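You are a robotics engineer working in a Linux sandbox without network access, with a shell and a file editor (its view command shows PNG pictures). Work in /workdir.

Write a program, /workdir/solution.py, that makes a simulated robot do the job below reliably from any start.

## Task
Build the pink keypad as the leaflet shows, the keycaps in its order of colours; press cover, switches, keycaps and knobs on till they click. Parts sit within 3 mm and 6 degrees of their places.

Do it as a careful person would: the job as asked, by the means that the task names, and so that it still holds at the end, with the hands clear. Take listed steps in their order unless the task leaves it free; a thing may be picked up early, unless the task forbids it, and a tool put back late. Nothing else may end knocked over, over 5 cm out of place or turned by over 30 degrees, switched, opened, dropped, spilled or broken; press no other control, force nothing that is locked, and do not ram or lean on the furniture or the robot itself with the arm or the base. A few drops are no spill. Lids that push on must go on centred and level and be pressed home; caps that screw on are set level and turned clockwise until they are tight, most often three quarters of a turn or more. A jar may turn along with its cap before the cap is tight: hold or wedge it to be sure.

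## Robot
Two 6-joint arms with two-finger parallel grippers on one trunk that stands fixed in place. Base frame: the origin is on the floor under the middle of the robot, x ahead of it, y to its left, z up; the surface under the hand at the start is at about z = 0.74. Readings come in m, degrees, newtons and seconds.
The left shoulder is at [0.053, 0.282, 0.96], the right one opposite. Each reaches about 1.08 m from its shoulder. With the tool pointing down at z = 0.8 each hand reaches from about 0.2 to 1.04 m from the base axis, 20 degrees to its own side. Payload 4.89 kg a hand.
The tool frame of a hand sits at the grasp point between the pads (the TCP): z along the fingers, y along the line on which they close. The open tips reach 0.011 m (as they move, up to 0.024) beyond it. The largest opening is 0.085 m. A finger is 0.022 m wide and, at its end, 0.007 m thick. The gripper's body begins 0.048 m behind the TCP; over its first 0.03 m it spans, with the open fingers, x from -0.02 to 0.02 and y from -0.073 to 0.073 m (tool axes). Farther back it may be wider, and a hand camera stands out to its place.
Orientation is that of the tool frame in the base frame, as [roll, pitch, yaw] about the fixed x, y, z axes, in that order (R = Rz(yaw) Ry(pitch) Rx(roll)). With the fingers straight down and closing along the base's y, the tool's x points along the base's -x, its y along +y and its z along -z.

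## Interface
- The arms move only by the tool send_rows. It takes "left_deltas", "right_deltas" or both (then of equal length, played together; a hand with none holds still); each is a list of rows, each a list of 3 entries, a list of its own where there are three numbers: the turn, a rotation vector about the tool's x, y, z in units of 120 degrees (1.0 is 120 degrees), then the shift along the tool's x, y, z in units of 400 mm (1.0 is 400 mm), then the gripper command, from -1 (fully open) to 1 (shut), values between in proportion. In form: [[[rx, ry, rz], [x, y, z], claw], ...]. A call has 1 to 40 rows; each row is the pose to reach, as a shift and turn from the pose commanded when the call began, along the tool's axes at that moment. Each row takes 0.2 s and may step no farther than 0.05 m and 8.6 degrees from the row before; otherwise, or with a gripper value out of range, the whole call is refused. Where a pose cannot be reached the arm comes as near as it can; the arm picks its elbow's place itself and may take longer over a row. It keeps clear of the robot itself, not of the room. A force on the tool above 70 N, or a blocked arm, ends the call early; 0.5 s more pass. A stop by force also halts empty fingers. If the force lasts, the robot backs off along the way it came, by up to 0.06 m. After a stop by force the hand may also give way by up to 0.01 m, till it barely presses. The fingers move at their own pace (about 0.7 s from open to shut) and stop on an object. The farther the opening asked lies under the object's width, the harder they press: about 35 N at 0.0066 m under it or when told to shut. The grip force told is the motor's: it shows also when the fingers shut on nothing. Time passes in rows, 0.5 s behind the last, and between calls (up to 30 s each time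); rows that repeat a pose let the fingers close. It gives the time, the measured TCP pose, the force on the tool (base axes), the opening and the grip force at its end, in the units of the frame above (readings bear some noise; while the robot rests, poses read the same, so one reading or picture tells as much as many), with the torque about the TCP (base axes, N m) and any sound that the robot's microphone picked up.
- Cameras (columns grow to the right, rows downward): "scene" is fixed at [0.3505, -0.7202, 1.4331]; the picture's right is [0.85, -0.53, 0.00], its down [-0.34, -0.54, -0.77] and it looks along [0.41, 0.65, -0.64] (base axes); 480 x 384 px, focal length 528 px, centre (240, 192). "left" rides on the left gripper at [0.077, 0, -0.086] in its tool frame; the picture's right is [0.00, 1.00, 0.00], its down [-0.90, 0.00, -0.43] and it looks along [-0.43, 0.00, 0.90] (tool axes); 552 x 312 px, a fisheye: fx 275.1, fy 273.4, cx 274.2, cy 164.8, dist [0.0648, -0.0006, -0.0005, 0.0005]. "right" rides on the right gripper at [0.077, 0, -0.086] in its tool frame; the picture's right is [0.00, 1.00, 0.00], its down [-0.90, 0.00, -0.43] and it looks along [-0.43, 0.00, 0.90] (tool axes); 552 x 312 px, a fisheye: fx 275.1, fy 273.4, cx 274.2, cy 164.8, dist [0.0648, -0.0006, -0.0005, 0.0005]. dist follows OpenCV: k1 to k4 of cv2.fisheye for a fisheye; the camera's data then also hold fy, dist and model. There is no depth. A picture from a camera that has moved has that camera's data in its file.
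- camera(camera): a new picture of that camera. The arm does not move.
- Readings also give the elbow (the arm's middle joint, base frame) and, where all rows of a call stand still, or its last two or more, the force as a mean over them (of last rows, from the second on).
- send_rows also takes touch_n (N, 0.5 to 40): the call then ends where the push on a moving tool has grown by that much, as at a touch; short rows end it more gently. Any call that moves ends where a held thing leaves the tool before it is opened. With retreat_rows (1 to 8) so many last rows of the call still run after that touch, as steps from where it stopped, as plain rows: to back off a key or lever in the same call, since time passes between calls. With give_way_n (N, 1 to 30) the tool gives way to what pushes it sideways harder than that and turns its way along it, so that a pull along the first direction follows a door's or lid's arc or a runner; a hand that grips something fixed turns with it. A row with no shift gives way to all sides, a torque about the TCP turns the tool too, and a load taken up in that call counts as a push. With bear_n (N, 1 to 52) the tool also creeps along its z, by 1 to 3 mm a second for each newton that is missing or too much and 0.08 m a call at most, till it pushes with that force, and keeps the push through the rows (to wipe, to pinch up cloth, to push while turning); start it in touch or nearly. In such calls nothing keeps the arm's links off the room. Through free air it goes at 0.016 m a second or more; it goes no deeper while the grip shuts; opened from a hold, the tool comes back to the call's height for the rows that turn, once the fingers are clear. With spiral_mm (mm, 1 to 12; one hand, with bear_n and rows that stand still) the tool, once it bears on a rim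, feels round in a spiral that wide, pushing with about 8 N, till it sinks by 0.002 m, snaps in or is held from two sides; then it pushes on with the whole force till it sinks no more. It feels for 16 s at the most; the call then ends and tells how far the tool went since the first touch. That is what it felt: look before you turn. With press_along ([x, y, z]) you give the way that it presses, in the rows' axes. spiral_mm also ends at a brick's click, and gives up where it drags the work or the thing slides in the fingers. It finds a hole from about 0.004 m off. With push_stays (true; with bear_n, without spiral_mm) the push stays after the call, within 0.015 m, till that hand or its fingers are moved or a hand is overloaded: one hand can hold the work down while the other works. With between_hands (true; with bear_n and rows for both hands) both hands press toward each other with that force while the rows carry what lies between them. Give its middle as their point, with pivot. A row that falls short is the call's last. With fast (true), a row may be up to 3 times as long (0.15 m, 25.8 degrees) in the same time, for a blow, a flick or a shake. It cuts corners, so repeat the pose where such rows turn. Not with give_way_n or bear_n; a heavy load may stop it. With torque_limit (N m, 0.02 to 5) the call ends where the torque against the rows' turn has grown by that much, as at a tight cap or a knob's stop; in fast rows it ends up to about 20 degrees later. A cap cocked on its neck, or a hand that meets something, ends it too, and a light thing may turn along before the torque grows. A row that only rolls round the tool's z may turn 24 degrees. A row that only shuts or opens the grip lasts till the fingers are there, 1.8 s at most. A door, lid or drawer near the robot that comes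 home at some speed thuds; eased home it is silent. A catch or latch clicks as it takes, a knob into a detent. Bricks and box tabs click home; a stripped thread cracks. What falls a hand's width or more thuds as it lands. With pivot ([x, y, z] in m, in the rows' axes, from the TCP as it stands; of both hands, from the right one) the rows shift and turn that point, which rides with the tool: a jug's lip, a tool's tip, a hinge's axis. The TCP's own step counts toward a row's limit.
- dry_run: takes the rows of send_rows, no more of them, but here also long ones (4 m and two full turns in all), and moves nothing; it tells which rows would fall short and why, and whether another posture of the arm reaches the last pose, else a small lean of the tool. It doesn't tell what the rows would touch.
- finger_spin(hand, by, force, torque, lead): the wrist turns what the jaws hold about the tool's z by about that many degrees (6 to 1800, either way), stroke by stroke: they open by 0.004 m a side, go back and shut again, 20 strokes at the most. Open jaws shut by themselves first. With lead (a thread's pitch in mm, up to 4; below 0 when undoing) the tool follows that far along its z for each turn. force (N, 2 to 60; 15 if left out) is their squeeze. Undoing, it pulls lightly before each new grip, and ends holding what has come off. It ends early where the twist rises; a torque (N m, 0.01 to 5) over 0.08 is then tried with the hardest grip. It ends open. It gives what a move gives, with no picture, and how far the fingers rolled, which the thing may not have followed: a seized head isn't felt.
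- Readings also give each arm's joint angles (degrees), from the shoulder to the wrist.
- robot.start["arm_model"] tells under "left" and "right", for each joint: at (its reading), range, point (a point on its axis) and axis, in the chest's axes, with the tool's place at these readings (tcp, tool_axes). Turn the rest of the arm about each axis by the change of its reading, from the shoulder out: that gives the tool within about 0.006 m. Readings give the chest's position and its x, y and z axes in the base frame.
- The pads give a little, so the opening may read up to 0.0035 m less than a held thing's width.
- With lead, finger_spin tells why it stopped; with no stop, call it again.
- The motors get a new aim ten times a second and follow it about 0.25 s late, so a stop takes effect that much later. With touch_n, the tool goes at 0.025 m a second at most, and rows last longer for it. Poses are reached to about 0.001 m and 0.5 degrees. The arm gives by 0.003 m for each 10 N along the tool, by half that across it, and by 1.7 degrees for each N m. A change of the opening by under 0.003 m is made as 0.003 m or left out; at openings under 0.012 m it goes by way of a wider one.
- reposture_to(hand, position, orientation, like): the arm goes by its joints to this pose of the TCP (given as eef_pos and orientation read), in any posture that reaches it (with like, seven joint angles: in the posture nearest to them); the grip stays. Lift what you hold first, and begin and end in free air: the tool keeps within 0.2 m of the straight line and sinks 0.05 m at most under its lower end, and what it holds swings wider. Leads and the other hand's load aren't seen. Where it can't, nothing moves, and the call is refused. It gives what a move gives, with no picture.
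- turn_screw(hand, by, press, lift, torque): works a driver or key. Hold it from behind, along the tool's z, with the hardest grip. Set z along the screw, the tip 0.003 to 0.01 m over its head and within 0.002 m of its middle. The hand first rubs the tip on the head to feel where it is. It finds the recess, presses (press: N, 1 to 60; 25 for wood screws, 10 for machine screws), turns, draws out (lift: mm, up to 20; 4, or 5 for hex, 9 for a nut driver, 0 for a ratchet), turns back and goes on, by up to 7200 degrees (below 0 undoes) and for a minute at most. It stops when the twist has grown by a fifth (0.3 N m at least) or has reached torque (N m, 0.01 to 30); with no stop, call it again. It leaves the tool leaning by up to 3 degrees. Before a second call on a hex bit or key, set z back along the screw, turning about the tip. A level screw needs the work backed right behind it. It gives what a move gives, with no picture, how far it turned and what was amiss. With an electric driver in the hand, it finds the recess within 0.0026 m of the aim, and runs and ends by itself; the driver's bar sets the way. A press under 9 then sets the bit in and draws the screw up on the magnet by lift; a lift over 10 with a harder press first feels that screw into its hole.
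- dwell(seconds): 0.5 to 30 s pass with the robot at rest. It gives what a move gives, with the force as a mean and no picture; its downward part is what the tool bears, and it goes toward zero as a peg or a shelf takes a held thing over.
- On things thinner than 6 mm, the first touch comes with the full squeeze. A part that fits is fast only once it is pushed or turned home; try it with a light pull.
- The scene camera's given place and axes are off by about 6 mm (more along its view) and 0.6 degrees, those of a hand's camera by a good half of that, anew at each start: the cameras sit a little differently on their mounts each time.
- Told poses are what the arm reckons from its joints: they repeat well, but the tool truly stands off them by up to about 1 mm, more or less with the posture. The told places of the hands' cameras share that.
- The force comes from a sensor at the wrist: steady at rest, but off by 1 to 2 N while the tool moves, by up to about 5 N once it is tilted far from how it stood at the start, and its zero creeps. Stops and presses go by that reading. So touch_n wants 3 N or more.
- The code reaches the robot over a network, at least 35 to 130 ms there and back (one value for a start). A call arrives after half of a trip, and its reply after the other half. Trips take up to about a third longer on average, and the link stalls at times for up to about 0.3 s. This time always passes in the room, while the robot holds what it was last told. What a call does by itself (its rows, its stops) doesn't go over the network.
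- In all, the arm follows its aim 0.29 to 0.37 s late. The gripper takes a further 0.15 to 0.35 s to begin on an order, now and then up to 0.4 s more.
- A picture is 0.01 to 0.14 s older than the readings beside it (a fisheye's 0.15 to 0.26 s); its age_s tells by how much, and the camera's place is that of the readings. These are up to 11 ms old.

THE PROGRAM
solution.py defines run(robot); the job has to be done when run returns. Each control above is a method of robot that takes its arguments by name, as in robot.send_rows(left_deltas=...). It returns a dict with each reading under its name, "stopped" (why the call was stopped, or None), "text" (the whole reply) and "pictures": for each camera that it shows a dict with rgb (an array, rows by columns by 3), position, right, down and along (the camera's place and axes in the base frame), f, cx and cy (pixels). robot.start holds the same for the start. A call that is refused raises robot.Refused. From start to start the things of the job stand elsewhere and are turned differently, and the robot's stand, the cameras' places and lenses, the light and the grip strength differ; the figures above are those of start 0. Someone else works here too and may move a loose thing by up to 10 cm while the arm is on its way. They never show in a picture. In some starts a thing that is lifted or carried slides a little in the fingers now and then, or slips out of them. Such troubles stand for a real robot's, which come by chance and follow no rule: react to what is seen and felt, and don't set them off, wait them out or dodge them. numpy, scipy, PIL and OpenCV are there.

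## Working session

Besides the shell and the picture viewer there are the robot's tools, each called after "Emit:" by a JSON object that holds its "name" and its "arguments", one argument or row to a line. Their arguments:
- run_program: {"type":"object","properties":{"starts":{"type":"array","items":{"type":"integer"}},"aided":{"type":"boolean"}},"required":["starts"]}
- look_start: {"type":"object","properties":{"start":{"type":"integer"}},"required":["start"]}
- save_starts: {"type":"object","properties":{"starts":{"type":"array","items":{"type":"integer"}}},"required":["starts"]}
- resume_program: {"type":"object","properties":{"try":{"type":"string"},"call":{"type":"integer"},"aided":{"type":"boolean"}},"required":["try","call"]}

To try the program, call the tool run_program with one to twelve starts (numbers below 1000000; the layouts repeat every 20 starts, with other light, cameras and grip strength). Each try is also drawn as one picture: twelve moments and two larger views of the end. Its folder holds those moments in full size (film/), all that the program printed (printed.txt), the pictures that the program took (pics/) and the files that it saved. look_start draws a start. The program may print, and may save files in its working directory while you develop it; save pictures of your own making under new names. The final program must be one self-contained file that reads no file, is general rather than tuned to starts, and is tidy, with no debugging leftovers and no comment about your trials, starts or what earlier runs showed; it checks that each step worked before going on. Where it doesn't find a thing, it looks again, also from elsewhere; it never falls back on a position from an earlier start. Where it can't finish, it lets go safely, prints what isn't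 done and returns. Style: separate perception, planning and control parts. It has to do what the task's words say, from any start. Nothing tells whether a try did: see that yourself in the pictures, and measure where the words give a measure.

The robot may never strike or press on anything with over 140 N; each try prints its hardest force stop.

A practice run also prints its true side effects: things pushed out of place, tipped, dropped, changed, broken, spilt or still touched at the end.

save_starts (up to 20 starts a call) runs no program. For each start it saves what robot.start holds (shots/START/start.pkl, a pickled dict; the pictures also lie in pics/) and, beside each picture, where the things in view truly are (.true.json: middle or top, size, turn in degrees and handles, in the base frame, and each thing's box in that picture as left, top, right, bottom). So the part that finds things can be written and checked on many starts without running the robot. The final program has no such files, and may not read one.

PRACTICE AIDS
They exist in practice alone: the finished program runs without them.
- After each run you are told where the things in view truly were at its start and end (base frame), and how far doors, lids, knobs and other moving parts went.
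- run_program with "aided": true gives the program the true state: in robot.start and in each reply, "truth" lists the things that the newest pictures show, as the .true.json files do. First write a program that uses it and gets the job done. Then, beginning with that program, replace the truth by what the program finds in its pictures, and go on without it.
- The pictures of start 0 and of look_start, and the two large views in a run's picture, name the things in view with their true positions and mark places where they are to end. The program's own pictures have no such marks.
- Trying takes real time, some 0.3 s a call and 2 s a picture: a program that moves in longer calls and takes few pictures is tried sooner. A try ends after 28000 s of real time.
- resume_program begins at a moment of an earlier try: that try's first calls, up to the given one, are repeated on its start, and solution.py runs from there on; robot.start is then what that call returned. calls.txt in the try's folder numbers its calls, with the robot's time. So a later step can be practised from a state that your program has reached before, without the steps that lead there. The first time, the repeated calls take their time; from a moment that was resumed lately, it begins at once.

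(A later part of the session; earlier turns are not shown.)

View /workdir/viz/a.png

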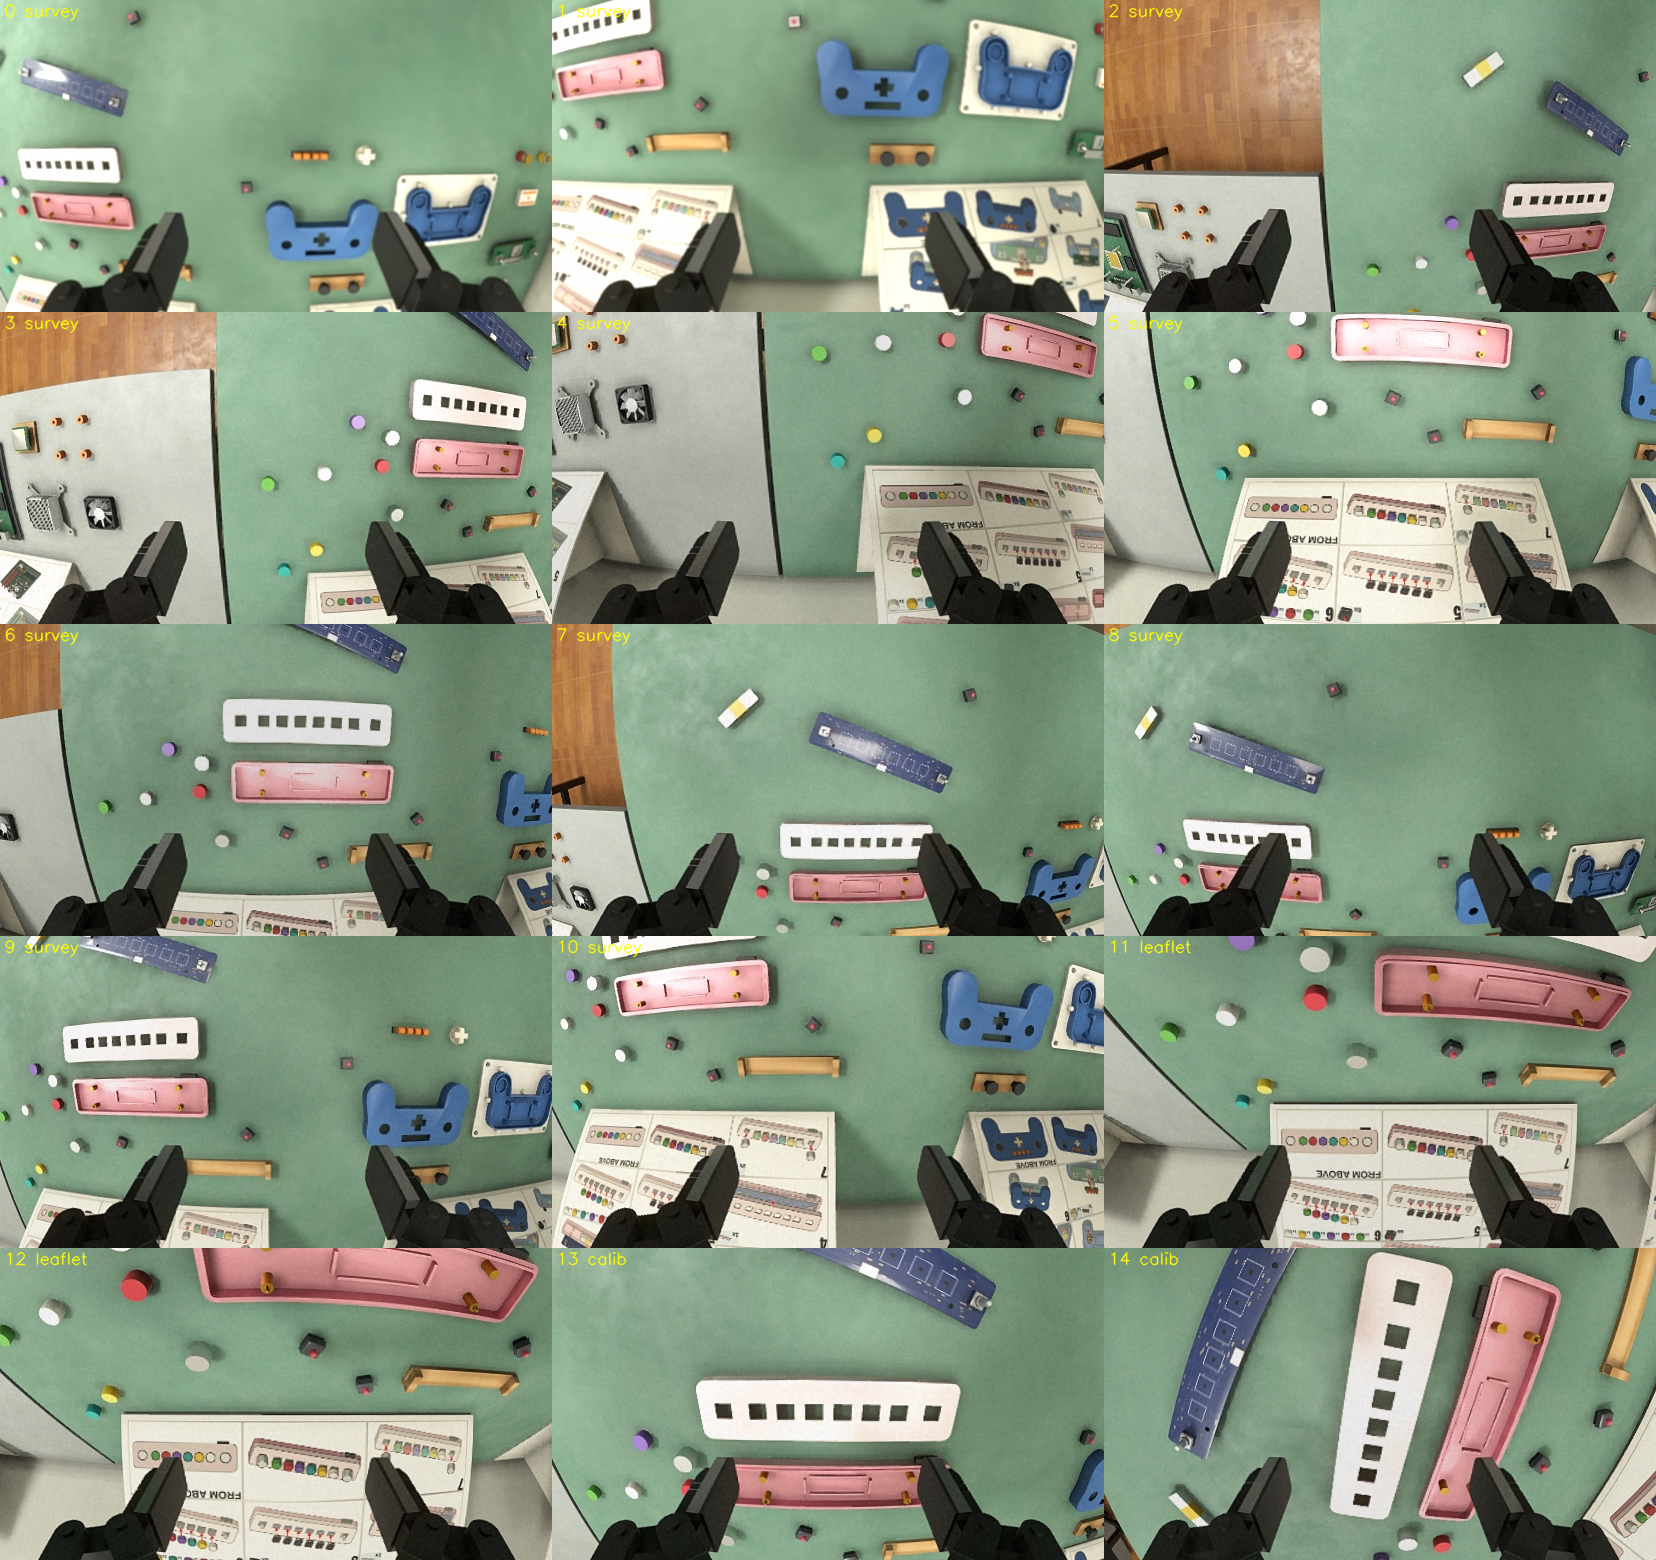

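Emit:
{"name": "run_program", "arguments": {
  "starts": [22,23,24,25,26,27,28,29,30],
  "aided": true
}}

```text
start 22: the program ran to its end; ended at 124 s after 134 calls; force stops 0; side effects: none; picture: runs/012_start22/film.png
truly, at the start (base frame, m): keypad case middle [0.692, -0.067, 0.75], turned -94.0 degrees; keypad battery middle [0.786, -0.266, 0.745], turned 0.0 degrees; keypad board middle [0.492, 0.187, 0.757], turned -167.0 degrees; keypad cover middle [0.492, 0.006, 0.746], turned 79.0 degrees; key switch middle [0.719, -0.259, 0.748], turned 138.0 degrees; white keycap middle [0.986, -0.302, 0.745], turned -14.0 degrees; key switch middle [0.816, -0.059, 0.748], turned -14.0 degrees; yellow keycap middle [0.59, -0.266, 0.745], turned -85.0 degrees; key switch middle [0.746, 0.084, 0.748], turned 32.0 degrees; teal keycap middle [0.798, -0.204, 0.745], turned -157.0 degrees; key switch middle [0.547, 0.17, 0.748], turned -38.0 degrees; purple keycap middle [0.851, -0.292, 0.745], turned 115.0 degrees; key switch middle [0.495, 0.163, 0.748], turned 12.0 degrees; red keycap middle [0.616, -0.143, 0.745], turned 38.0 degrees; key switch middle [0.503, 0.289, 0.748], turned 115.0 degrees; green keycap middle [0.753, -0.221, 0.745], turned -89.0 degrees
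truly, at the end (base frame, m): keypad case middle [0.692, -0.067, 0.75], turned -94.0 degrees; keypad battery middle [0.786, -0.266, 0.745], turned 0.0 degrees; keypad board middle [0.492, 0.187, 0.757], turned -167.0 degrees; keypad cover middle [0.492, 0.006, 0.746], turned 79.0 degrees; key switch middle [0.719, -0.259, 0.748], turned 138.0 degrees; key switch middle [0.816, -0.059, 0.748], turned -14.0 degrees; yellow keycap middle [0.59, -0.266, 0.745], turned -85.0 degrees; key switch middle [0.746, 0.084, 0.748], turned 32.0 degrees; teal keycap middle [0.798, -0.204, 0.745], turned -157.0 degrees; key switch middle [0.547, 0.17, 0.748], turned -38.0 degrees; purple keycap middle [0.851, -0.292, 0.745], turned 115.0 degrees; key switch middle [0.495, 0.163, 0.748], turned 12.0 degrees; red keycap middle [0.616, -0.143, 0.745], turned 38.0 degrees; key switch middle [0.503, 0.289, 0.748], turned 115.0 degrees; green keycap middle [0.753, -0.221, 0.745], turned -89.0 degrees; silver knob middle [0.647, 0.12, 0.748], turned 156.0 degrees
16 53

start 23: the program ran to its end; ended at 134 s after 140 calls; force stops 0; side effects: none; picture: runs/012_start23/film.png
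truly, at the start (base frame, m): keypad case middle [0.752, -0.121, 0.75], turned -86.0 degrees; keypad battery middle [0.94, -0.377, 0.745], turned -160.0 degrees; keypad board middle [0.722, 0.099, 0.753], turned -19.0 degrees; keypad cover middle [0.671, -0.079, 0.746], turned -90.0 degrees; key switch middle [0.834, -0.055, 0.748], turned -157.0 degrees; white keycap middle [0.578, -0.123, 0.745], turned 97.0 degrees; key switch middle [0.523, 0.114, 0.748], turned 89.0 degrees; yellow keycap middle [0.752, -0.34, 0.745], turned 167.0 degrees; key switch middle [0.728, 0.193, 0.748], turned -18.0 degrees; teal keycap middle [0.865, -0.115, 0.745], turned 167.0 degrees; key switch middle [0.575, -0.233, 0.748], turned -112.0 degrees; purple keycap middle [0.837, -0.256, 0.745], turned -10.0 degrees; key switch middle [0.67, 0.157, 0.748], turned 40.0 degrees; red keycap middle [0.713, -0.386, 0.745], turned 81.0 degrees; key switch middle [0.847, -0.188, 0.748], turned -85.0 degrees; green keycap middle [0.845, -0.357, 0.745], turned 106.0 degrees
truly, at the end (base frame, m): keypad case middle [0.752, -0.121, 0.75], turned -86.0 degrees; keypad battery middle [0.94, -0.377, 0.745], turned -160.0 degrees; keypad board middle [0.722, 0.099, 0.753], turned -19.0 degrees; keypad cover middle [0.663, -0.035, 0.746], turned -90.0 degrees; key switch middle [0.834, -0.055, 0.748], turned -157.0 degrees; white keycap middle [0.578, -0.123, 0.745], turned 97.0 degrees; key switch middle [0.523, 0.114, 0.748], turned 89.0 degrees; yellow keycap middle [0.752, -0.34, 0.745], turned 167.0 degrees; key switch middle [0.728, 0.193, 0.748], turned -18.0 degrees; teal keycap middle [0.865, -0.115, 0.745], turned 167.0 degrees; key switch middle [0.575, -0.233, 0.748], turned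 -112.0 degrees; purple keycap middle [0.837, -0.256, 0.745], turned -10.0 degrees; key switch middle [0.67, 0.157, 0.748], turned 40.0 degrees; red keycap middle [0.713, -0.386, 0.745], turned 81.0 degrees; key switch middle [0.847, -0.188, 0.748], turned -85.0 degrees; green keycap middle [0.845, -0.357, 0.745], turned 106.0 degrees
17 55

start 24: the program ran to its end; ended at 133 s after 134 calls; force stops 0; side effects: none; picture: runs/012_start24/film.png
truly, at the start (base frame, m): keypad case middle [0.759, -0.054, 0.75], turned 89.0 degrees; keypad battery middle [0.746, -0.206, 0.745], turned -108.0 degrees; keypad board middle [0.67, 0.166, 0.75], turned -179.0 degrees; keypad cover middle [0.554, -0.062, 0.746], turned -8.0 degrees; key switch middle [0.703, 0.062, 0.748], turned 133.0 degrees; white keycap middle [0.85, -0.268, 0.745], turned 64.0 degrees; key switch middle [0.841, 0.16, 0.748], turned 52.0 degrees; yellow keycap middle [0.675, -0.271, 0.745], turned -41.0 degrees; key switch middle [0.863, -0.073, 0.748], turned 157.0 degrees; teal keycap middle [0.721, -0.307, 0.745], turned 30.0 degrees; key switch middle [0.631, 0.086, 0.748], turned -139.0 degrees; purple keycap middle [0.95, -0.383, 0.745], turned -91.0 degrees; key switch middle [0.674, -0.143, 0.748], turned 177.0 degrees; red keycap middle [0.881, -0.343, 0.745], turned 108.0 degrees; key switch middle [0.696, 0.019, 0.748], turned -87.0 degrees; green keycap middle [0.58, -0.164, 0.745], turned -30.0 degrees
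truly, at the end (base frame, m): keypad case middle [0.759, -0.054, 0.75], turned 89.0 degrees; keypad battery middle [0.746, -0.206, 0.745], turned -108.0 degrees; keypad board middle [0.67, 0.166, 0.75], turned -179.0 degrees; keypad cover middle [0.554, -0.062, 0.746], turned -8.0 degrees; key switch middle [0.703, 0.062, 0.748], turned 133.0 degrees; white keycap middle [0.85, -0.268, 0.745], turned 64.0 degrees; key switch middle [0.841, 0.16, 0.748], turned 52.0 degrees; yellow keycap middle [0.675, -0.271, 0.745], turned -41.0 degrees; key switch middle [0.863, -0.073, 0.748], turned 157.0 degrees; teal keycap middle [0.721, -0.307, 0.745], turned 30.0 degrees; key switch middle [0.631, 0.086, 0.748], turned -139.0 degrees; purple keycap middle [0.95, -0.383, 0.745], turned -91.0 degrees; key switch middle [0.674, -0.143, 0.748], turned 177.0 degrees; red keycap middle [0.881, -0.343, 0.745], turned 108.0 degrees; key switch middle [0.696, 0.019, 0.748], turned -87.0 degrees; green keycap middle [0.58, -0.164, 0.745], turned -30.0 degrees
16 53

start 25: the program ran to its end; ended at 137 s after 140 calls; force stops 0; side effects: none; picture: runs/012_start25/film.png
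truly, at the start (base frame, m): keypad case middle [0.593, -0.134, 0.75], turned -92.0 degrees; keypad battery middle [0.675, -0.344, 0.745], turned 27.0 degrees; keypad board middle [0.446, 0.09, 0.75], turned 179.0 degrees; keypad cover middle [0.409, -0.153, 0.746], turned -105.0 degrees; key switch middle [0.57, 0.066, 0.748], turned 165.0 degrees; white keycap middle [0.615, -0.289, 0.745], turned 140.0 degrees; key switch middle [0.663, 0.116, 0.748], turned 145.0 degrees; yellow keycap middle [0.546, -0.382, 0.745], turned 75.0 degrees; key switch middle [0.523, -0.041, 0.748], turned 165.0 degrees; teal keycap middle [0.662, -0.026, 0.745], turned 153.0 degrees; key switch middle [0.632, 0.157, 0.748], turned 90.0 degrees; purple keycap middle [0.667, -0.452, 0.745], turned -121.0 degrees; key switch middle [0.71, 0.112, 0.748], turned 148.0 degrees; red keycap middle [0.691, -0.134, 0.745], turned -123.0 degrees; key switch middle [0.582, 0.002, 0.748], turned -137.0 degrees; green keycap middle [0.483, -0.382, 0.745], turned 126.0 degrees
truly, at the end (base frame, m): keypad case middle [0.593, -0.134, 0.75], turned -92.0 degrees; keypad battery middle [0.675, -0.344, 0.745], turned 27.0 degrees; keypad board middle [0.446, 0.09, 0.75], turned 179.0 degrees; keypad cover middle [0.409, -0.153, 0.746], turned -105.0 degrees; key switch middle [0.57, 0.066, 0.748], turned 165.0 degrees; white keycap middle [0.615, -0.289, 0.745], turned 140.0 degrees; key switch middle [0.663, 0.116, 0.748], turned 145.0 degrees; yellow keycap middle [0.546, -0.382, 0.745], turned 75.0 degrees; key switch middle [0.523, -0.041, 0.748], turned 165.0 degrees; teal keycap middle [0.662, -0.026, 0.745], turned 153.0 degrees; key switch middle [0.632, 0.157, 0.748], turned 90.0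 degrees; purple keycap middle [0.667, -0.452, 0.745], turned -121.0 degrees; key switch middle [0.71, 0.112, 0.748], turned 148.0 degrees; red keycap middle [0.691, -0.134, 0.745], turned -123.0 degrees; key switch middle [0.582, 0.002, 0.748], turned -137.0 degrees; green keycap middle [0.483, -0.382, 0.745], turned 126.0 degrees
16 55

start 26: the program ran to its end; ended at 131 s after 140 calls; force stops 0; side effects: none; picture: runs/012_start26/film.png
truly, at the start (base frame, m): keypad case middle [0.685, -0.091, 0.75], turned 91.0 degrees; keypad battery middle [0.785, -0.262, 0.745], turned -14.0 degrees; keypad board middle [0.751, 0.131, 0.754], turned -58.0 degrees; keypad cover middle [0.493, 0.172, 0.746], turned 124.0 degrees; key switch middle [0.491, -0.04, 0.748], turned 70.0 degrees; white keycap middle [0.452, -0.306, 0.745], turned 102.0 degrees; key switch middle [0.651, 0.224, 0.748], turned 65.0 degrees; yellow keycap middle [0.602, 0.013, 0.745], turned -175.0 degrees; key switch middle [0.456, -0.037, 0.748], turned 156.0 degrees; teal keycap middle [0.574, -0.313, 0.745], turned 8.0 degrees; key switch middle [0.555, 0.042, 0.748], turned -144.0 degrees; purple keycap middle [0.46, -0.133, 0.745], turned -155.0 degrees; key switch middle [0.531, -0.008, 0.748], turned 170.0 degrees; red keycap middle [0.791, -0.038, 0.745], turned 171.0 degrees; key switch middle [0.575, -0.087, 0.748], turned -21.0 degrees; green keycap middle [0.657, -0.353, 0.745], turned 73.0 degrees
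truly, at the end (base frame, m): keypad case middle [0.685, -0.091, 0.75], turned 91.0 degrees; keypad battery middle [0.785, -0.262, 0.745], turned -14.0 degrees; keypad board middle [0.751, 0.131, 0.754], turned -58.0 degrees; keypad cover middle [0.493, 0.172, 0.746], turned 124.0 degrees; key switch middle [0.491, -0.04, 0.748], turned 70.0 degrees; white keycap middle [0.452, -0.306, 0.745], turned 102.0 degrees; key switch middle [0.651, 0.224, 0.748], turned 65.0 degrees; yellow keycap middle [0.602, 0.013, 0.745], turned -175.0 degrees; key switch middle [0.456, -0.037, 0.748], turned 156.0 degrees; teal keycap middle [0.574, -0.313, 0.745], turned 8.0 degrees; key switch middle [0.555, 0.042, 0.748], turned -144.0 degrees; purple keycap middle [0.46, -0.133, 0.745], turned -155.0 degrees; key switch middle [0.531, -0.008, 0.748], turned 170.0 degrees; red keycap middle [0.791, -0.038, 0.745], turned 171.0 degrees; key switch middle [0.575, -0.087, 0.748], turned -21.0 degrees; green keycap middle [0.657, -0.353, 0.745], turned 73.0 degrees
16 55

start 27: the program ran to its end; ended at 135 s after 146 calls; force stops 0; side effects: none; picture: runs/012_start27/film.png
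truly, at the start (base frame, m): keypad case middle [0.609, -0.129, 0.75], turned -86.0 degrees; keypad battery middle [0.716, -0.167, 0.745], turned 40.0 degrees; keypad board middle [0.455, 0.017, 0.75], turned 18.0 degrees; keypad cover middle [0.526, -0.172, 0.746], turned -89.0 degrees; key switch middle [0.505, 0.177, 0.748], turned 152.0 degrees; white keycap middle [0.758, -0.275, 0.745], turned 38.0 degrees; key switch middle [0.389, -0.158, 0.748], turned 164.0 degrees; yellow keycap middle [0.625, -0.353, 0.745], turned -71.0 degrees; key switch middle [0.73, -0.119, 0.748], turned 175.0 degrees; teal keycap middle [0.42, -0.279, 0.745], turned -123.0 degrees; key switch middle [0.391, -0.195, 0.748], turned 154.0 degrees; purple keycap middle [0.878, -0.411, 0.745], turned 18.0 degrees; key switch middle [0.404, -0.112, 0.748], turned -40.0 degrees; red keycap middle [0.725, -0.442, 0.745], turned -128.0 degrees; key switch middle [0.564, 0.108, 0.748], turned 55.0 degrees; green keycap middle [0.449, -0.158, 0.745], turned -157.0 degrees
truly, at the end (base frame, m): keypad case middle [0.609, -0.129, 0.75], turned -86.0 degrees; keypad battery middle [0.716, -0.167, 0.745], turned 40.0 degrees; keypad board middle [0.455, 0.017, 0.75], turned 18.0 degrees; keypad cover middle [0.526, -0.172, 0.746], turned -89.0 degrees; key switch middle [0.505, 0.177, 0.748], turned 152.0 degrees; white keycap middle [0.758, -0.275, 0.745], turned 38.0 degrees; key switch middle [0.389, -0.158, 0.748], turned 164.0 degrees; yellow keycap middle [0.625, -0.353, 0.745], turned -71.0 degrees; key switch middle [0.73, -0.119, 0.748], turned 175.0 degrees; purple keycap middle [0.878, -0.411, 0.745], turned 18.0 degrees; key switch middle [0.404, -0.112, 0.748], turned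 -40.0 degrees; red keycap middle [0.725, -0.442, 0.745], turned -128.0 degrees; key switch middle [0.564, 0.108, 0.748], turned 55.0 degrees; green keycap middle [0.449, -0.158, 0.745], turned -157.0 degrees; silver knob middle [0.573, -0.354, 0.748], turned 81.0 degrees; silver knob middle [0.736, -0.366, 0.748], turned 125.0 degrees
17 57

start 28: the program ran to its end; ended at 131 s after 140 calls; force stops 0; side effects: none; picture: runs/012_start28/film.png
truly, at the start (base frame, m): keypad case middle [0.647, -0.01, 0.75], turned 88.0 degrees; keypad battery middle [0.694, -0.161, 0.745], turned -8.0 degrees; keypad board middle [0.672, 0.18, 0.75], turned -170.0 degrees; keypad cover middle [0.491, -0.165, 0.746], turned 59.0 degrees; key switch middle [0.493, 0.056, 0.748], turned 123.0 degrees; white keycap middle [0.678, -0.232, 0.745], turned -11.0 degrees; key switch middle [0.564, 0.08, 0.748], turned 50.0 degrees; yellow keycap middle [0.64, -0.352, 0.745], turned 162.0 degrees; key switch middle [0.446, -0.025, 0.748], turned 119.0 degrees; teal keycap middle [0.612, -0.217, 0.745], turned -54.0 degrees; key switch middle [0.664, 0.226, 0.748], turned -92.0 degrees; purple keycap middle [0.745, -0.073, 0.745], turned 163.0 degrees; key switch middle [0.697, 0.224, 0.748], turned -13.0 degrees; red keycap middle [0.483, -0.299, 0.745], turned -132.0 degrees; key switch middle [0.451, 0.173, 0.748], turned 130.0 degrees; green keycap middle [0.777, -0.237, 0.745], turned 153.0 degrees
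truly, at the end (base frame, m): keypad case middle [0.647, -0.01, 0.75], turned 88.0 degrees; keypad battery middle [0.694, -0.161, 0.745], turned -8.0 degrees; keypad board middle [0.621, 0.165, 0.75], turned -169.0 degrees; keypad cover middle [0.491, -0.165, 0.746], turned 59.0 degrees; key switch middle [0.493, 0.056, 0.748], turned 123.0 degrees; white keycap middle [0.678, -0.232, 0.745], turned -11.0 degrees; key switch middle [0.564, 0.08, 0.748], turned 50.0 degrees; yellow keycap middle [0.64, -0.352, 0.745], turned 162.0 degrees; key switch middle [0.446, -0.025, 0.748], turned 119.0 degrees; teal keycap middle [0.612, -0.217, 0.745], turned -54.0 degrees; key switch middle [0.664, 0.226, 0.748], turned -92.0 degrees; purple keycap middle [0.745, -0.073, 0.745], turned 163.0 degrees; key switch middle [0.697, 0.224, 0.748], turned -13.0 degrees; red keycap middle [0.483, -0.299, 0.745], turned -132.0 degrees; key switch middle [0.451, 0.173, 0.748], turned 130.0 degrees; green keycap middle [0.777, -0.237, 0.745], turned 153.0 degrees
17 55

start 29: the program ran to its end; ended at 125 s after 134 calls; force stops 0; side effects: none; picture: runs/012_start29/film.png
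truly, at the start (base frame, m): keypad case middle [0.784, -0.144, 0.75], turned -88.0 degrees; keypad battery middle [0.854, -0.396, 0.745], turned -144.0 degrees; keypad board middle [0.558, 0.001, 0.75], turned -88.0 degrees; keypad cover middle [0.67, -0.149, 0.746], turned -88.0 degrees; key switch middle [0.614, 0.021, 0.748], turned 44.0 degrees; white keycap middle [0.866, -0.128, 0.745], turned -171.0 degrees; key switch middle [0.675, -0.001, 0.748], turned 147.0 degrees; yellow keycap middle [0.583, -0.335, 0.745], turned 79.0 degrees; key switch middle [0.623, 0.098, 0.748], turned 64.0 degrees; teal keycap middle [0.84, -0.305, 0.745], turned 99.0 degrees; key switch middle [0.789, 0.053, 0.748], turned -19.0 degrees; purple keycap middle [0.693, -0.303, 0.745], turned -151.0 degrees; key switch middle [0.807, 0.137, 0.748], turned -104.0 degrees; red keycap middle [0.734, 0.026, 0.745], turned -170.0 degrees; key switch middle [0.595, -0.038, 0.748], turned 169.0 degrees; green keycap middle [0.648, -0.299, 0.745], turned 90.0 degrees
truly, at the end (base frame, m): keypad case middle [0.784, -0.144, 0.75], turned -88.0 degrees; keypad battery middle [0.854, -0.396, 0.745], turned -144.0 degrees; keypad board middle [0.558, 0.001, 0.75], turned -88.0 degrees; keypad cover middle [0.67, -0.149, 0.746], turned -88.0 degrees; key switch middle [0.614, 0.021, 0.748], turned 44.0 degrees; white keycap middle [0.866, -0.128, 0.745], turned -171.0 degrees; key switch middle [0.675, -0.001, 0.748], turned 147.0 degrees; yellow keycap middle [0.583, -0.335, 0.745], turned 79.0 degrees; key switch middle [0.623, 0.098, 0.748], turned 64.0 degrees; teal keycap middle [0.84, -0.305, 0.745], turned 99.0 degrees; key switch middle [0.789, 0.053, 0.748], turned -19.0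 degrees; purple keycap middle [0.693, -0.303, 0.745], turned -151.0 degrees; key switch middle [0.807, 0.137, 0.748], turned -104.0 degrees; red keycap middle [0.734, 0.026, 0.745], turned -170.0 degrees; key switch middle [0.595, -0.038, 0.748], turned 169.0 degrees; green keycap middle [0.648, -0.299, 0.745], turned 90.0 degrees
16 53

start 30: the program ran to its end; ended at 140 s after 146 calls; force stops 0; side effects: none; picture: runs/012_start30/film.png
truly, at the start (base frame, m): keypad case middle [0.661, -0.001, 0.75], turned -96.0 degrees; keypad battery middle [0.686, -0.29, 0.745], turned -32.0 degrees; keypad board middle [0.475, 0.144, 0.759], turned -175.0 degrees; keypad cover middle [0.569, -0.06, 0.746], turned -96.0 degrees; key switch middle [0.645, 0.2, 0.748], turned -97.0 degrees; white keycap middle [0.459, -0.311, 0.745], turned -142.0 degrees; key switch middle [0.624, 0.137, 0.748], turned -141.0 degrees; yellow keycap middle [0.539, -0.198, 0.745], turned -163.0 degrees; key switch middle [0.406, 0.147, 0.748], turned 111.0 degrees; teal keycap middle [0.765, -0.261, 0.745], turned 11.0 degrees; key switch middle [0.784, -0.012, 0.748], turned -91.0 degrees; purple keycap middle [0.63, -0.27, 0.745], turned 30.0 degrees; key switch middle [0.698, 0.141, 0.748], turned -51.0 degrees; red keycap middle [0.48, -0.165, 0.745], turned 129.0 degrees; key switch middle [0.702, 0.206, 0.748], turned -140.0 degrees; green keycap middle [0.735, -0.083, 0.745], turned 160.0 degrees
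truly, at the end (base frame, m): keypad case middle [0.661, -0.001, 0.75], turned -96.0 degrees; keypad battery middle [0.686, -0.29, 0.745], turned -32.0 degrees; keypad board middle [0.475, 0.144, 0.759], turned -175.0 degrees; keypad cover middle [0.569, -0.06, 0.746], turned -96.0 degrees; key switch middle [0.645, 0.2, 0.748], turned -97.0 degrees; white keycap middle [0.459, -0.311, 0.745], turned -142.0 degrees; key switch middle [0.624, 0.137, 0.748], turned -141.0 degrees; yellow keycap middle [0.539, -0.198, 0.745], turned -163.0 degrees; teal keycap middle [0.765, -0.261, 0.745], turned 11.0 degrees; key switch middle [0.784, -0.012, 0.748], turned -91.0 degrees; purple keycap middle [0.63, -0.27, 0.745], turned 30.0 degrees; key switch middle [0.698, 0.141, 0.748], turned -51.0 degrees; red keycap middle [0.48, -0.165, 0.745], turned 129.0 degrees; key switch middle [0.702, 0.206, 0.748], turned -140.0 degrees; green keycap middle [0.735, -0.083, 0.745], turned 160.0 degrees; silver knob middle [0.68, -0.209, 0.748], turned -170.0 degrees
17 57
```

Emit:
{"name": "run_program", "arguments": {
  "starts": [31,32,33,34,35,36,37,38,39],
  "aided": true
}}

```text
start 31: the program ran to its end; ended at 128 s after 140 calls; force stops 0; side effects: none; picture: runs/013_start31/film.png
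truly, at the start (base frame, m): keypad case middle [0.601, 0.005, 0.75], turned -87.0 degrees; keypad battery middle [0.66, -0.158, 0.745], turned 5.0 degrees; keypad board middle [0.436, 0.02, 0.761], turned -148.0 degrees; keypad cover middle [0.517, 0.004, 0.746], turned -93.0 degrees; key switch middle [0.671, 0.139, 0.748], turned -177.0 degrees; white keycap middle [0.69, -0.1, 0.745], turned -84.0 degrees; key switch middle [0.545, 0.203, 0.748], turned 75.0 degrees; yellow keycap middle [0.676, -0.202, 0.745], turned 111.0 degrees; key switch middle [0.543, 0.31, 0.748], turned 8.0 degrees; teal keycap middle [0.739, -0.155, 0.745], turned 35.0 degrees; key switch middle [0.707, 0.002, 0.748], turned 61.0 degrees; purple keycap middle [0.54, -0.144, 0.745], turned -150.0 degrees; key switch middle [0.633, 0.229, 0.748], turned 56.0 degrees; red keycap middle [0.708, -0.262, 0.745], turned -47.0 degrees; key switch middle [0.488, 0.141, 0.748], turned 57.0 degrees; green keycap middle [0.55, -0.292, 0.745], turned 76.0 degrees
truly, at the end (base frame, m): keypad case middle [0.601, 0.005, 0.75], turned -87.0 degrees; keypad battery middle [0.66, -0.158, 0.745], turned 5.0 degrees; keypad board middle [0.436, 0.02, 0.761], turned -148.0 degrees; keypad cover middle [0.517, 0.004, 0.746], turned -93.0 degrees; key switch middle [0.671, 0.139, 0.748], turned -177.0 degrees; white keycap middle [0.69, -0.1, 0.745], turned -84.0 degrees; key switch middle [0.545, 0.203, 0.748], turned 75.0 degrees; yellow keycap middle [0.676, -0.202, 0.745], turned 111.0 degrees; key switch middle [0.543, 0.31, 0.748], turned 8.0 degrees; teal keycap middle [0.739, -0.155, 0.745], turned 35.0 degrees; key switch middle [0.707, 0.002, 0.748], turned 61.0 degrees; purple keycap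 middle [0.54, -0.144, 0.745], turned -150.0 degrees; key switch middle [0.633, 0.229, 0.748], turned 56.0 degrees; red keycap middle [0.708, -0.262, 0.745], turned -47.0 degrees; key switch middle [0.488, 0.141, 0.748], turned 57.0 degrees; green keycap middle [0.55, -0.292, 0.745], turned 76.0 degrees
16 55

start 32: the program ran to its end; ended at 129 s after 140 calls; force stops 0; side effects: none; picture: runs/013_start32/film.png
truly, at the start (base frame, m): keypad case middle [0.716, -0.181, 0.75], turned -86.0 degrees; keypad battery middle [0.823, -0.195, 0.745], turned 61.0 degrees; keypad board middle [0.609, -0.151, 0.761], turned 72.0 degrees; keypad cover middle [0.619, -0.178, 0.746], turned -89.0 degrees; key switch middle [0.663, 0.224, 0.748], turned -91.0 degrees; white keycap middle [0.502, -0.21, 0.745], turned -100.0 degrees; key switch middle [0.686, -0.005, 0.748], turned -138.0 degrees; yellow keycap middle [0.857, -0.4, 0.745], turned -6.0 degrees; key switch middle [0.722, 0.018, 0.748], turned -176.0 degrees; teal keycap middle [0.895, -0.423, 0.745], turned -29.0 degrees; key switch middle [0.619, 0.156, 0.748], turned -140.0 degrees; purple keycap middle [0.544, -0.322, 0.745], turned -21.0 degrees; key switch middle [0.488, -0.056, 0.748], turned 162.0 degrees; red keycap middle [0.833, -0.271, 0.745], turned 13.0 degrees; key switch middle [0.801, -0.097, 0.748], turned 169.0 degrees; green keycap middle [0.45, -0.327, 0.745], turned 41.0 degrees
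truly, at the end (base frame, m): keypad case middle [0.716, -0.181, 0.75], turned -86.0 degrees; keypad battery middle [0.823, -0.195, 0.745], turned 61.0 degrees; keypad board middle [0.609, -0.151, 0.761], turned 72.0 degrees; keypad cover middle [0.619, -0.178, 0.746], turned -89.0 degrees; key switch middle [0.663, 0.224, 0.748], turned -91.0 degrees; white keycap middle [0.502, -0.21, 0.745], turned -100.0 degrees; key switch middle [0.686, -0.005, 0.748], turned -138.0 degrees; yellow keycap middle [0.857, -0.4, 0.745], turned -6.0 degrees; key switch middle [0.722, 0.018, 0.748], turned -176.0 degrees; teal keycap middle [0.895, -0.423, 0.745], turned -29.0 degrees; key switch middle [0.619, 0.156, 0.748], turned -140.0 degrees; purple keycap middle [0.544, -0.322, 0.745], turned -21.0 degrees; key switch middle [0.488, -0.056, 0.748], turned 162.0 degrees; red keycap middle [0.833, -0.271, 0.745], turned 13.0 degrees; key switch middle [0.801, -0.097, 0.748], turned 169.0 degrees; green keycap middle [0.45, -0.327, 0.745], turned 41.0 degrees
16 55

start 33: the program ran to its end; ended at 133 s after 140 calls; force stops 0; side effects: none; picture: runs/013_start33/film.png
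truly, at the start (base frame, m): keypad case middle [0.651, -0.122, 0.75], turned 90.0 degrees; keypad battery middle [0.605, -0.391, 0.745], turned -96.0 degrees; keypad board middle [0.553, 0.137, 0.75], turned -174.0 degrees; keypad cover middle [0.562, -0.108, 0.746], turned -92.0 degrees; key switch middle [0.759, 0.13, 0.748], turned 63.0 degrees; white keycap middle [0.789, -0.322, 0.745], turned -109.0 degrees; key switch middle [0.45, 0.046, 0.748], turned 19.0 degrees; yellow keycap middle [0.5, -0.101, 0.745], turned 123.0 degrees; key switch middle [0.629, 0.041, 0.748], turned -132.0 degrees; teal keycap middle [0.505, -0.224, 0.745], turned 63.0 degrees; key switch middle [0.772, -0.211, 0.748], turned 168.0 degrees; purple keycap middle [0.564, -0.293, 0.745], turned 163.0 degrees; key switch middle [0.725, -0.256, 0.748], turned -24.0 degrees; red keycap middle [0.655, -0.266, 0.745], turned -86.0 degrees; key switch middle [0.458, 0.158, 0.748], turned -6.0 degrees; green keycap middle [0.696, -0.299, 0.745], turned -137.0 degrees
truly, at the end (base frame, m): keypad case middle [0.628, -0.142, 0.75], turned 94.0 degrees; keypad battery middle [0.605, -0.391, 0.745], turned -96.0 degrees; keypad board middle [0.553, 0.137, 0.75], turned -174.0 degrees; keypad cover middle [0.562, -0.108, 0.746], turned -92.0 degrees; key switch middle [0.759, 0.13, 0.748], turned 63.0 degrees; white keycap middle [0.789, -0.322, 0.745], turned -109.0 degrees; key switch middle [0.45, 0.046, 0.748], turned 19.0 degrees; yellow keycap middle [0.5, -0.101, 0.745], turned 123.0 degrees; key switch middle [0.629, 0.041, 0.748], turned -132.0 degrees; teal keycap middle [0.505, -0.224, 0.745], turned 63.0 degrees; key switch middle [0.772, -0.211, 0.748], turned 168.0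 degrees; purple keycap middle [0.564, -0.293, 0.745], turned 163.0 degrees; key switch middle [0.725, -0.256, 0.748], turned -24.0 degrees; red keycap middle [0.655, -0.266, 0.745], turned -86.0 degrees; key switch middle [0.458, 0.158, 0.748], turned -6.0 degrees; green keycap middle [0.696, -0.299, 0.745], turned -137.0 degrees
17 55

start 34: the program ran to its end; ended at 124 s after 140 calls; force stops 0; side effects: none; picture: runs/013_start34/film.png
truly, at the start (base frame, m): keypad case middle [0.597, -0.106, 0.75], turned -90.0 degrees; keypad battery middle [0.608, -0.309, 0.745], turned 33.0 degrees; keypad board middle [0.71, 0.128, 0.762], turned 119.0 degrees; keypad cover middle [0.512, -0.144, 0.746], turned 93.0 degrees; key switch middle [0.448, -0.022, 0.748], turned -4.0 degrees; white keycap middle [0.381, -0.286, 0.745], turned 139.0 degrees; key switch middle [0.396, -0.097, 0.748], turned 125.0 degrees; yellow keycap middle [0.666, -0.018, 0.745], turned -54.0 degrees; key switch middle [0.393, 0.09, 0.748], turned 47.0 degrees; teal keycap middle [0.657, -0.158, 0.745], turned 76.0 degrees; key switch middle [0.712, -0.088, 0.748], turned -55.0 degrees; purple keycap middle [0.719, -0.316, 0.745], turned 67.0 degrees; key switch middle [0.434, 0.02, 0.748], turned 90.0 degrees; red keycap middle [0.394, -0.208, 0.745], turned -32.0 degrees; key switch middle [0.563, 0.139, 0.748], turned -51.0 degrees; green keycap middle [0.533, -0.28, 0.745], turned 146.0 degrees
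truly, at the end (base frame, m): keypad case middle [0.597, -0.106, 0.75], turned -90.0 degrees; keypad battery middle [0.608, -0.309, 0.745], turned 33.0 degrees; keypad board middle [0.71, 0.128, 0.762], turned 119.0 degrees; keypad cover middle [0.512, -0.144, 0.746], turned 93.0 degrees; key switch middle [0.448, -0.022, 0.748], turned -4.0 degrees; white keycap middle [0.381, -0.286, 0.745], turned 139.0 degrees; key switch middle [0.396, -0.097, 0.748], turned 125.0 degrees; yellow keycap middle [0.666, -0.018, 0.745], turned -54.0 degrees; key switch middle [0.393, 0.09, 0.748], turned 47.0 degrees; teal keycap middle [0.657, -0.158, 0.745], turned 76.0 degrees; key switch middle [0.712, -0.088, 0.748], turned -55.0 degrees; purple keycap middle [0.719, -0.316, 0.745], turned 67.0 degrees; key switch middle [0.434, 0.02, 0.748], turned 90.0 degrees; red keycap middle [0.394, -0.208, 0.745], turned -32.0 degrees; key switch middle [0.563, 0.139, 0.748], turned -51.0 degrees; green keycap middle [0.533, -0.28, 0.745], turned 146.0 degrees
16 55

start 35: the program ran to its end; ended at 124 s after 134 calls; force stops 0; side effects: none; picture: runs/013_start35/film.png
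truly, at the start (base frame, m): keypad case middle [0.673, 0.029, 0.75], turned -93.0 degrees; keypad battery middle [0.785, -0.254, 0.745], turned -33.0 degrees; keypad board middle [0.59, 0.225, 0.75], turned -153.0 degrees; keypad cover middle [0.579, -0.034, 0.746], turned -86.0 degrees; key switch middle [0.456, 0.071, 0.748], turned 142.0 degrees; white keycap middle [0.762, -0.125, 0.745], turned -93.0 degrees; key switch middle [0.741, -0.013, 0.748], turned 89.0 degrees; yellow keycap middle [0.712, -0.295, 0.745], turned 11.0 degrees; key switch middle [0.747, 0.276, 0.748], turned -98.0 degrees; teal keycap middle [0.652, -0.244, 0.745], turned 42.0 degrees; key switch middle [0.588, -0.201, 0.748], turned 175.0 degrees; purple keycap middle [0.646, -0.201, 0.745], turned -171.0 degrees; key switch middle [0.5, -0.034, 0.748], turned 40.0 degrees; red keycap middle [0.727, -0.175, 0.745], turned -134.0 degrees; key switch middle [0.448, -0.026, 0.748], turned 20.0 degrees; green keycap middle [0.496, 0.006, 0.745], turned 13.0 degrees
truly, at the end (base frame, m): keypad case middle [0.673, 0.029, 0.75], turned -93.0 degrees; keypad battery middle [0.785, -0.254, 0.745], turned -33.0 degrees; keypad board middle [0.59, 0.225, 0.75], turned -153.0 degrees; keypad cover middle [0.579, -0.034, 0.746], turned -86.0 degrees; key switch middle [0.456, 0.071, 0.748], turned 142.0 degrees; white keycap middle [0.762, -0.125, 0.745], turned -93.0 degrees; key switch middle [0.741, -0.013, 0.748], turned 89.0 degrees; yellow keycap middle [0.712, -0.295, 0.745], turned 11.0 degrees; key switch middle [0.747, 0.276, 0.748], turned -98.0 degrees; teal keycap middle [0.652, -0.244, 0.745], turned 42.0 degrees; key switch middle [0.588, -0.201, 0.748], turned 175.0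 degrees; purple keycap middle [0.692, -0.15, 0.745], turned -170.0 degrees; key switch middle [0.5, -0.034, 0.748], turned 40.0 degrees; red keycap middle [0.727, -0.175, 0.745], turned -134.0 degrees; key switch middle [0.448, -0.026, 0.748], turned 20.0 degrees; green keycap middle [0.496, 0.006, 0.745], turned 13.0 degrees
18 53

start 36: the program ran to its end; ended at 138 s after 146 calls; force stops 0; side effects: none; picture: runs/013_start36/film.png
truly, at the start (base frame, m): keypad case middle [0.612, -0.15, 0.75], turned -90.0 degrees; keypad battery middle [0.538, -0.295, 0.745], turned -9.0 degrees; keypad board middle [0.433, -0.066, 0.75], turned -135.0 degrees; keypad cover middle [0.446, -0.163, 0.746], turned 39.0 degrees; key switch middle [0.55, 0.098, 0.748], turned -122.0 degrees; white keycap middle [0.534, -0.379, 0.745], turned -136.0 degrees; key switch middle [0.597, 0.075, 0.748], turned -178.0 degrees; yellow keycap middle [0.604, -0.015, 0.745], turned -120.0 degrees; key switch middle [0.434, 0.117, 0.748], turned -109.0 degrees; teal keycap middle [0.605, -0.347, 0.745], turned 123.0 degrees; key switch middle [0.672, -0.242, 0.748], turned -140.0 degrees; purple keycap middle [0.71, -0.409, 0.745], turned -159.0 degrees; key switch middle [0.681, -0.158, 0.748], turned -148.0 degrees; red keycap middle [0.479, -0.443, 0.745], turned 134.0 degrees; key switch middle [0.655, 0.099, 0.748], turned -87.0 degrees; green keycap middle [0.721, -0.365, 0.745], turned 109.0 degrees
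truly, at the end (base frame, m): keypad case middle [0.612, -0.15, 0.75], turned -90.0 degrees; keypad battery middle [0.538, -0.295, 0.745], turned -9.0 degrees; keypad board middle [0.416, 0.014, 0.75], turned -135.0 degrees; keypad cover middle [0.446, -0.163, 0.746], turned 39.0 degrees; key switch middle [0.55, 0.098, 0.748], turned -122.0 degrees; white keycap middle [0.534, -0.379, 0.745], turned -136.0 degrees; key switch middle [0.597, 0.075, 0.748], turned -178.0 degrees; yellow keycap middle [0.604, -0.015, 0.745], turned -120.0 degrees; key switch middle [0.434, 0.117, 0.748], turned -109.0 degrees; teal keycap middle [0.605, -0.347, 0.745], turned 123.0 degrees; key switch middle [0.672, -0.242, 0.748], turned -140.0 degrees; purple keycap middle [0.71, -0.409, 0.745], turned -159.0 degrees; key switch middle [0.681, -0.158, 0.748], turned -148.0 degrees; red keycap middle [0.479, -0.443, 0.745], turned 134.0 degrees; key switch middle [0.655, 0.099, 0.748], turned -87.0 degrees; green keycap middle [0.721, -0.365, 0.745], turned 109.0 degrees
18 58

start 37: the program ran to its end; ended at 128 s after 140 calls; force stops 0; side effects: none; picture: runs/013_start37/film.png
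truly, at the start (base frame, m): keypad case middle [0.601, -0.034, 0.75], turned -94.0 degrees; keypad battery middle [0.7, -0.255, 0.745], turned -140.0 degrees; keypad board middle [0.403, 0.202, 0.75], turned 100.0 degrees; keypad cover middle [0.468, -0.247, 0.746], turned 15.0 degrees; key switch middle [0.737, -0.046, 0.748], turned 172.0 degrees; white keycap middle [0.419, -0.097, 0.745], turned 138.0 degrees; key switch middle [0.513, 0.167, 0.748], turned 44.0 degrees; yellow keycap middle [0.707, -0.101, 0.745], turned -25.0 degrees; key switch middle [0.566, 0.177, 0.748], turned 80.0 degrees; teal keycap middle [0.638, -0.269, 0.745], turned -157.0 degrees; key switch middle [0.672, 0.143, 0.748], turned 107.0 degrees; purple keycap middle [0.747, -0.138, 0.745], turned -174.0 degrees; key switch middle [0.475, 0.203, 0.748], turned -131.0 degrees; red keycap middle [0.736, -0.34, 0.745], turned -103.0 degrees; key switch middle [0.377, 0.163, 0.748], turned 135.0 degrees; green keycap middle [0.696, -0.141, 0.745], turned -170.0 degrees
truly, at the end (base frame, m): keypad case middle [0.601, -0.034, 0.75], turned -94.0 degrees; keypad battery middle [0.7, -0.255, 0.745], turned -140.0 degrees; keypad board middle [0.403, 0.202, 0.75], turned 100.0 degrees; keypad cover middle [0.468, -0.247, 0.746], turned 15.0 degrees; key switch middle [0.737, -0.046, 0.748], turned 172.0 degrees; white keycap middle [0.419, -0.097, 0.745], turned 138.0 degrees; key switch middle [0.513, 0.167, 0.748], turned 44.0 degrees; yellow keycap middle [0.707, -0.101, 0.745], turned -25.0 degrees; key switch middle [0.566, 0.177, 0.748], turned 80.0 degrees; teal keycap middle [0.638, -0.269, 0.745], turned -157.0 degrees; key switch middle [0.672, 0.143, 0.748], turned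 107.0 degrees; purple keycap middle [0.747, -0.138, 0.745], turned -174.0 degrees; key switch middle [0.475, 0.203, 0.748], turned -131.0 degrees; red keycap middle [0.736, -0.34, 0.745], turned -103.0 degrees; key switch middle [0.377, 0.163, 0.748], turned 135.0 degrees; green keycap middle [0.696, -0.141, 0.745], turned -170.0 degrees
16 55

start 38: the program ran to its end; ended at 124 s after 140 calls; force stops 0; side effects: none; picture: runs/013_start38/film.png
truly, at the start (base frame, m): keypad case middle [0.605, -0.101, 0.75], turned -92.0 degrees; keypad battery middle [0.64, -0.293, 0.745], turned -3.0 degrees; keypad board middle [0.642, 0.118, 0.75], turned 48.0 degrees; keypad cover middle [0.523, -0.131, 0.746], turned -85.0 degrees; key switch middle [0.477, 0.159, 0.748], turned -139.0 degrees; white keycap middle [0.62, -0.343, 0.745], turned 126.0 degrees; key switch middle [0.515, 0.105, 0.748], turned -70.0 degrees; yellow keycap middle [0.708, -0.26, 0.745], turned -2.0 degrees; key switch middle [0.726, -0.131, 0.748], turned -95.0 degrees; teal keycap middle [0.486, -0.357, 0.745], turned -174.0 degrees; key switch middle [0.601, -0.256, 0.748], turned 24.0 degrees; purple keycap middle [0.437, -0.093, 0.745], turned 18.0 degrees; key switch middle [0.419, 0.021, 0.748], turned -180.0 degrees; red keycap middle [0.503, -0.311, 0.745], turned 80.0 degrees; key switch middle [0.717, -0.084, 0.748], turned 55.0 degrees; green keycap middle [0.787, -0.383, 0.745], turned 180.0 degrees
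truly, at the end (base frame, m): keypad case middle [0.605, -0.101, 0.75], turned -92.0 degrees; keypad battery middle [0.64, -0.293, 0.745], turned -3.0 degrees; keypad board middle [0.642, 0.118, 0.75], turned 48.0 degrees; keypad cover middle [0.523, -0.131, 0.746], turned -85.0 degrees; key switch middle [0.477, 0.159, 0.748], turned -139.0 degrees; white keycap middle [0.62, -0.343, 0.745], turned 126.0 degrees; key switch middle [0.515, 0.105, 0.748], turned -70.0 degrees; yellow keycap middle [0.708, -0.26, 0.745], turned -2.0 degrees; key switch middle [0.726, -0.131, 0.748], turned -95.0 degrees; teal keycap middle [0.486, -0.357, 0.745], turned -174.0 degrees; key switch middle [0.601, -0.256, 0.748], turned 24.0 degrees; purple keycap middle [0.437, -0.093, 0.745], turned 18.0 degrees; key switch middle [0.419, 0.021, 0.748], turned -180.0 degrees; red keycap middle [0.503, -0.311, 0.745], turned 80.0 degrees; key switch middle [0.717, -0.084, 0.748], turned 55.0 degrees; green keycap middle [0.787, -0.383, 0.745], turned 180.0 degrees
16 55

start 39: the program ran to its end; ended at 129 s after 140 calls; force stops 0; side effects: none; picture: runs/013_start39/film.png
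truly, at the start (base frame, m): keypad case middle [0.648, -0.05, 0.75], turned -94.0 degrees; keypad battery middle [0.728, -0.16, 0.745], turned 58.0 degrees; keypad board middle [0.606, 0.152, 0.75], turned -12.0 degrees; keypad cover middle [0.517, -0.035, 0.746], turned 84.0 degrees; key switch middle [0.573, 0.251, 0.748], turned 81.0 degrees; white keycap middle [0.47, -0.305, 0.745], turned 168.0 degrees; key switch middle [0.471, 0.147, 0.748], turned 72.0 degrees; yellow keycap middle [0.609, -0.286, 0.745], turned -84.0 degrees; key switch middle [0.583, -0.121, 0.748], turned -93.0 degrees; teal keycap middle [0.567, -0.172, 0.745], turned -113.0 degrees; key switch middle [0.635, 0.244, 0.748], turned -102.0 degrees; purple keycap middle [0.397, -0.247, 0.745], turned -31.0 degrees; key switch middle [0.62, 0.082, 0.748], turned 102.0 degrees; red keycap middle [0.443, -0.004, 0.745], turned 77.0 degrees; key switch middle [0.504, 0.294, 0.748], turned 175.0 degrees; green keycap middle [0.588, 0.046, 0.745], turned 108.0 degrees
truly, at the end (base frame, m): keypad case middle [0.648, -0.05, 0.75], turned -94.0 degrees; keypad battery middle [0.728, -0.16, 0.745], turned 58.0 degrees; keypad board middle [0.606, 0.152, 0.75], turned -12.0 degrees; keypad cover middle [0.517, -0.035, 0.746], turned 84.0 degrees; key switch middle [0.573, 0.251, 0.748], turned 81.0 degrees; white keycap middle [0.47, -0.305, 0.745], turned 168.0 degrees; key switch middle [0.471, 0.147, 0.748], turned 72.0 degrees; yellow keycap middle [0.609, -0.286, 0.745], turned -84.0 degrees; key switch middle [0.583, -0.121, 0.748], turned -93.0 degrees; teal keycap middle [0.567, -0.172, 0.745], turned -113.0 degrees; key switch middle [0.635, 0.244, 0.748], turned -102.0 degrees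; purple keycap middle [0.397, -0.247, 0.745], turned -31.0 degrees; key switch middle [0.62, 0.082, 0.748], turned 102.0 degrees; red keycap middle [0.443, -0.004, 0.745], turned 77.0 degrees; key switch middle [0.504, 0.294, 0.748], turned 175.0 degrees; green keycap middle [0.588, 0.046, 0.745], turned 108.0 degrees
16 55
```

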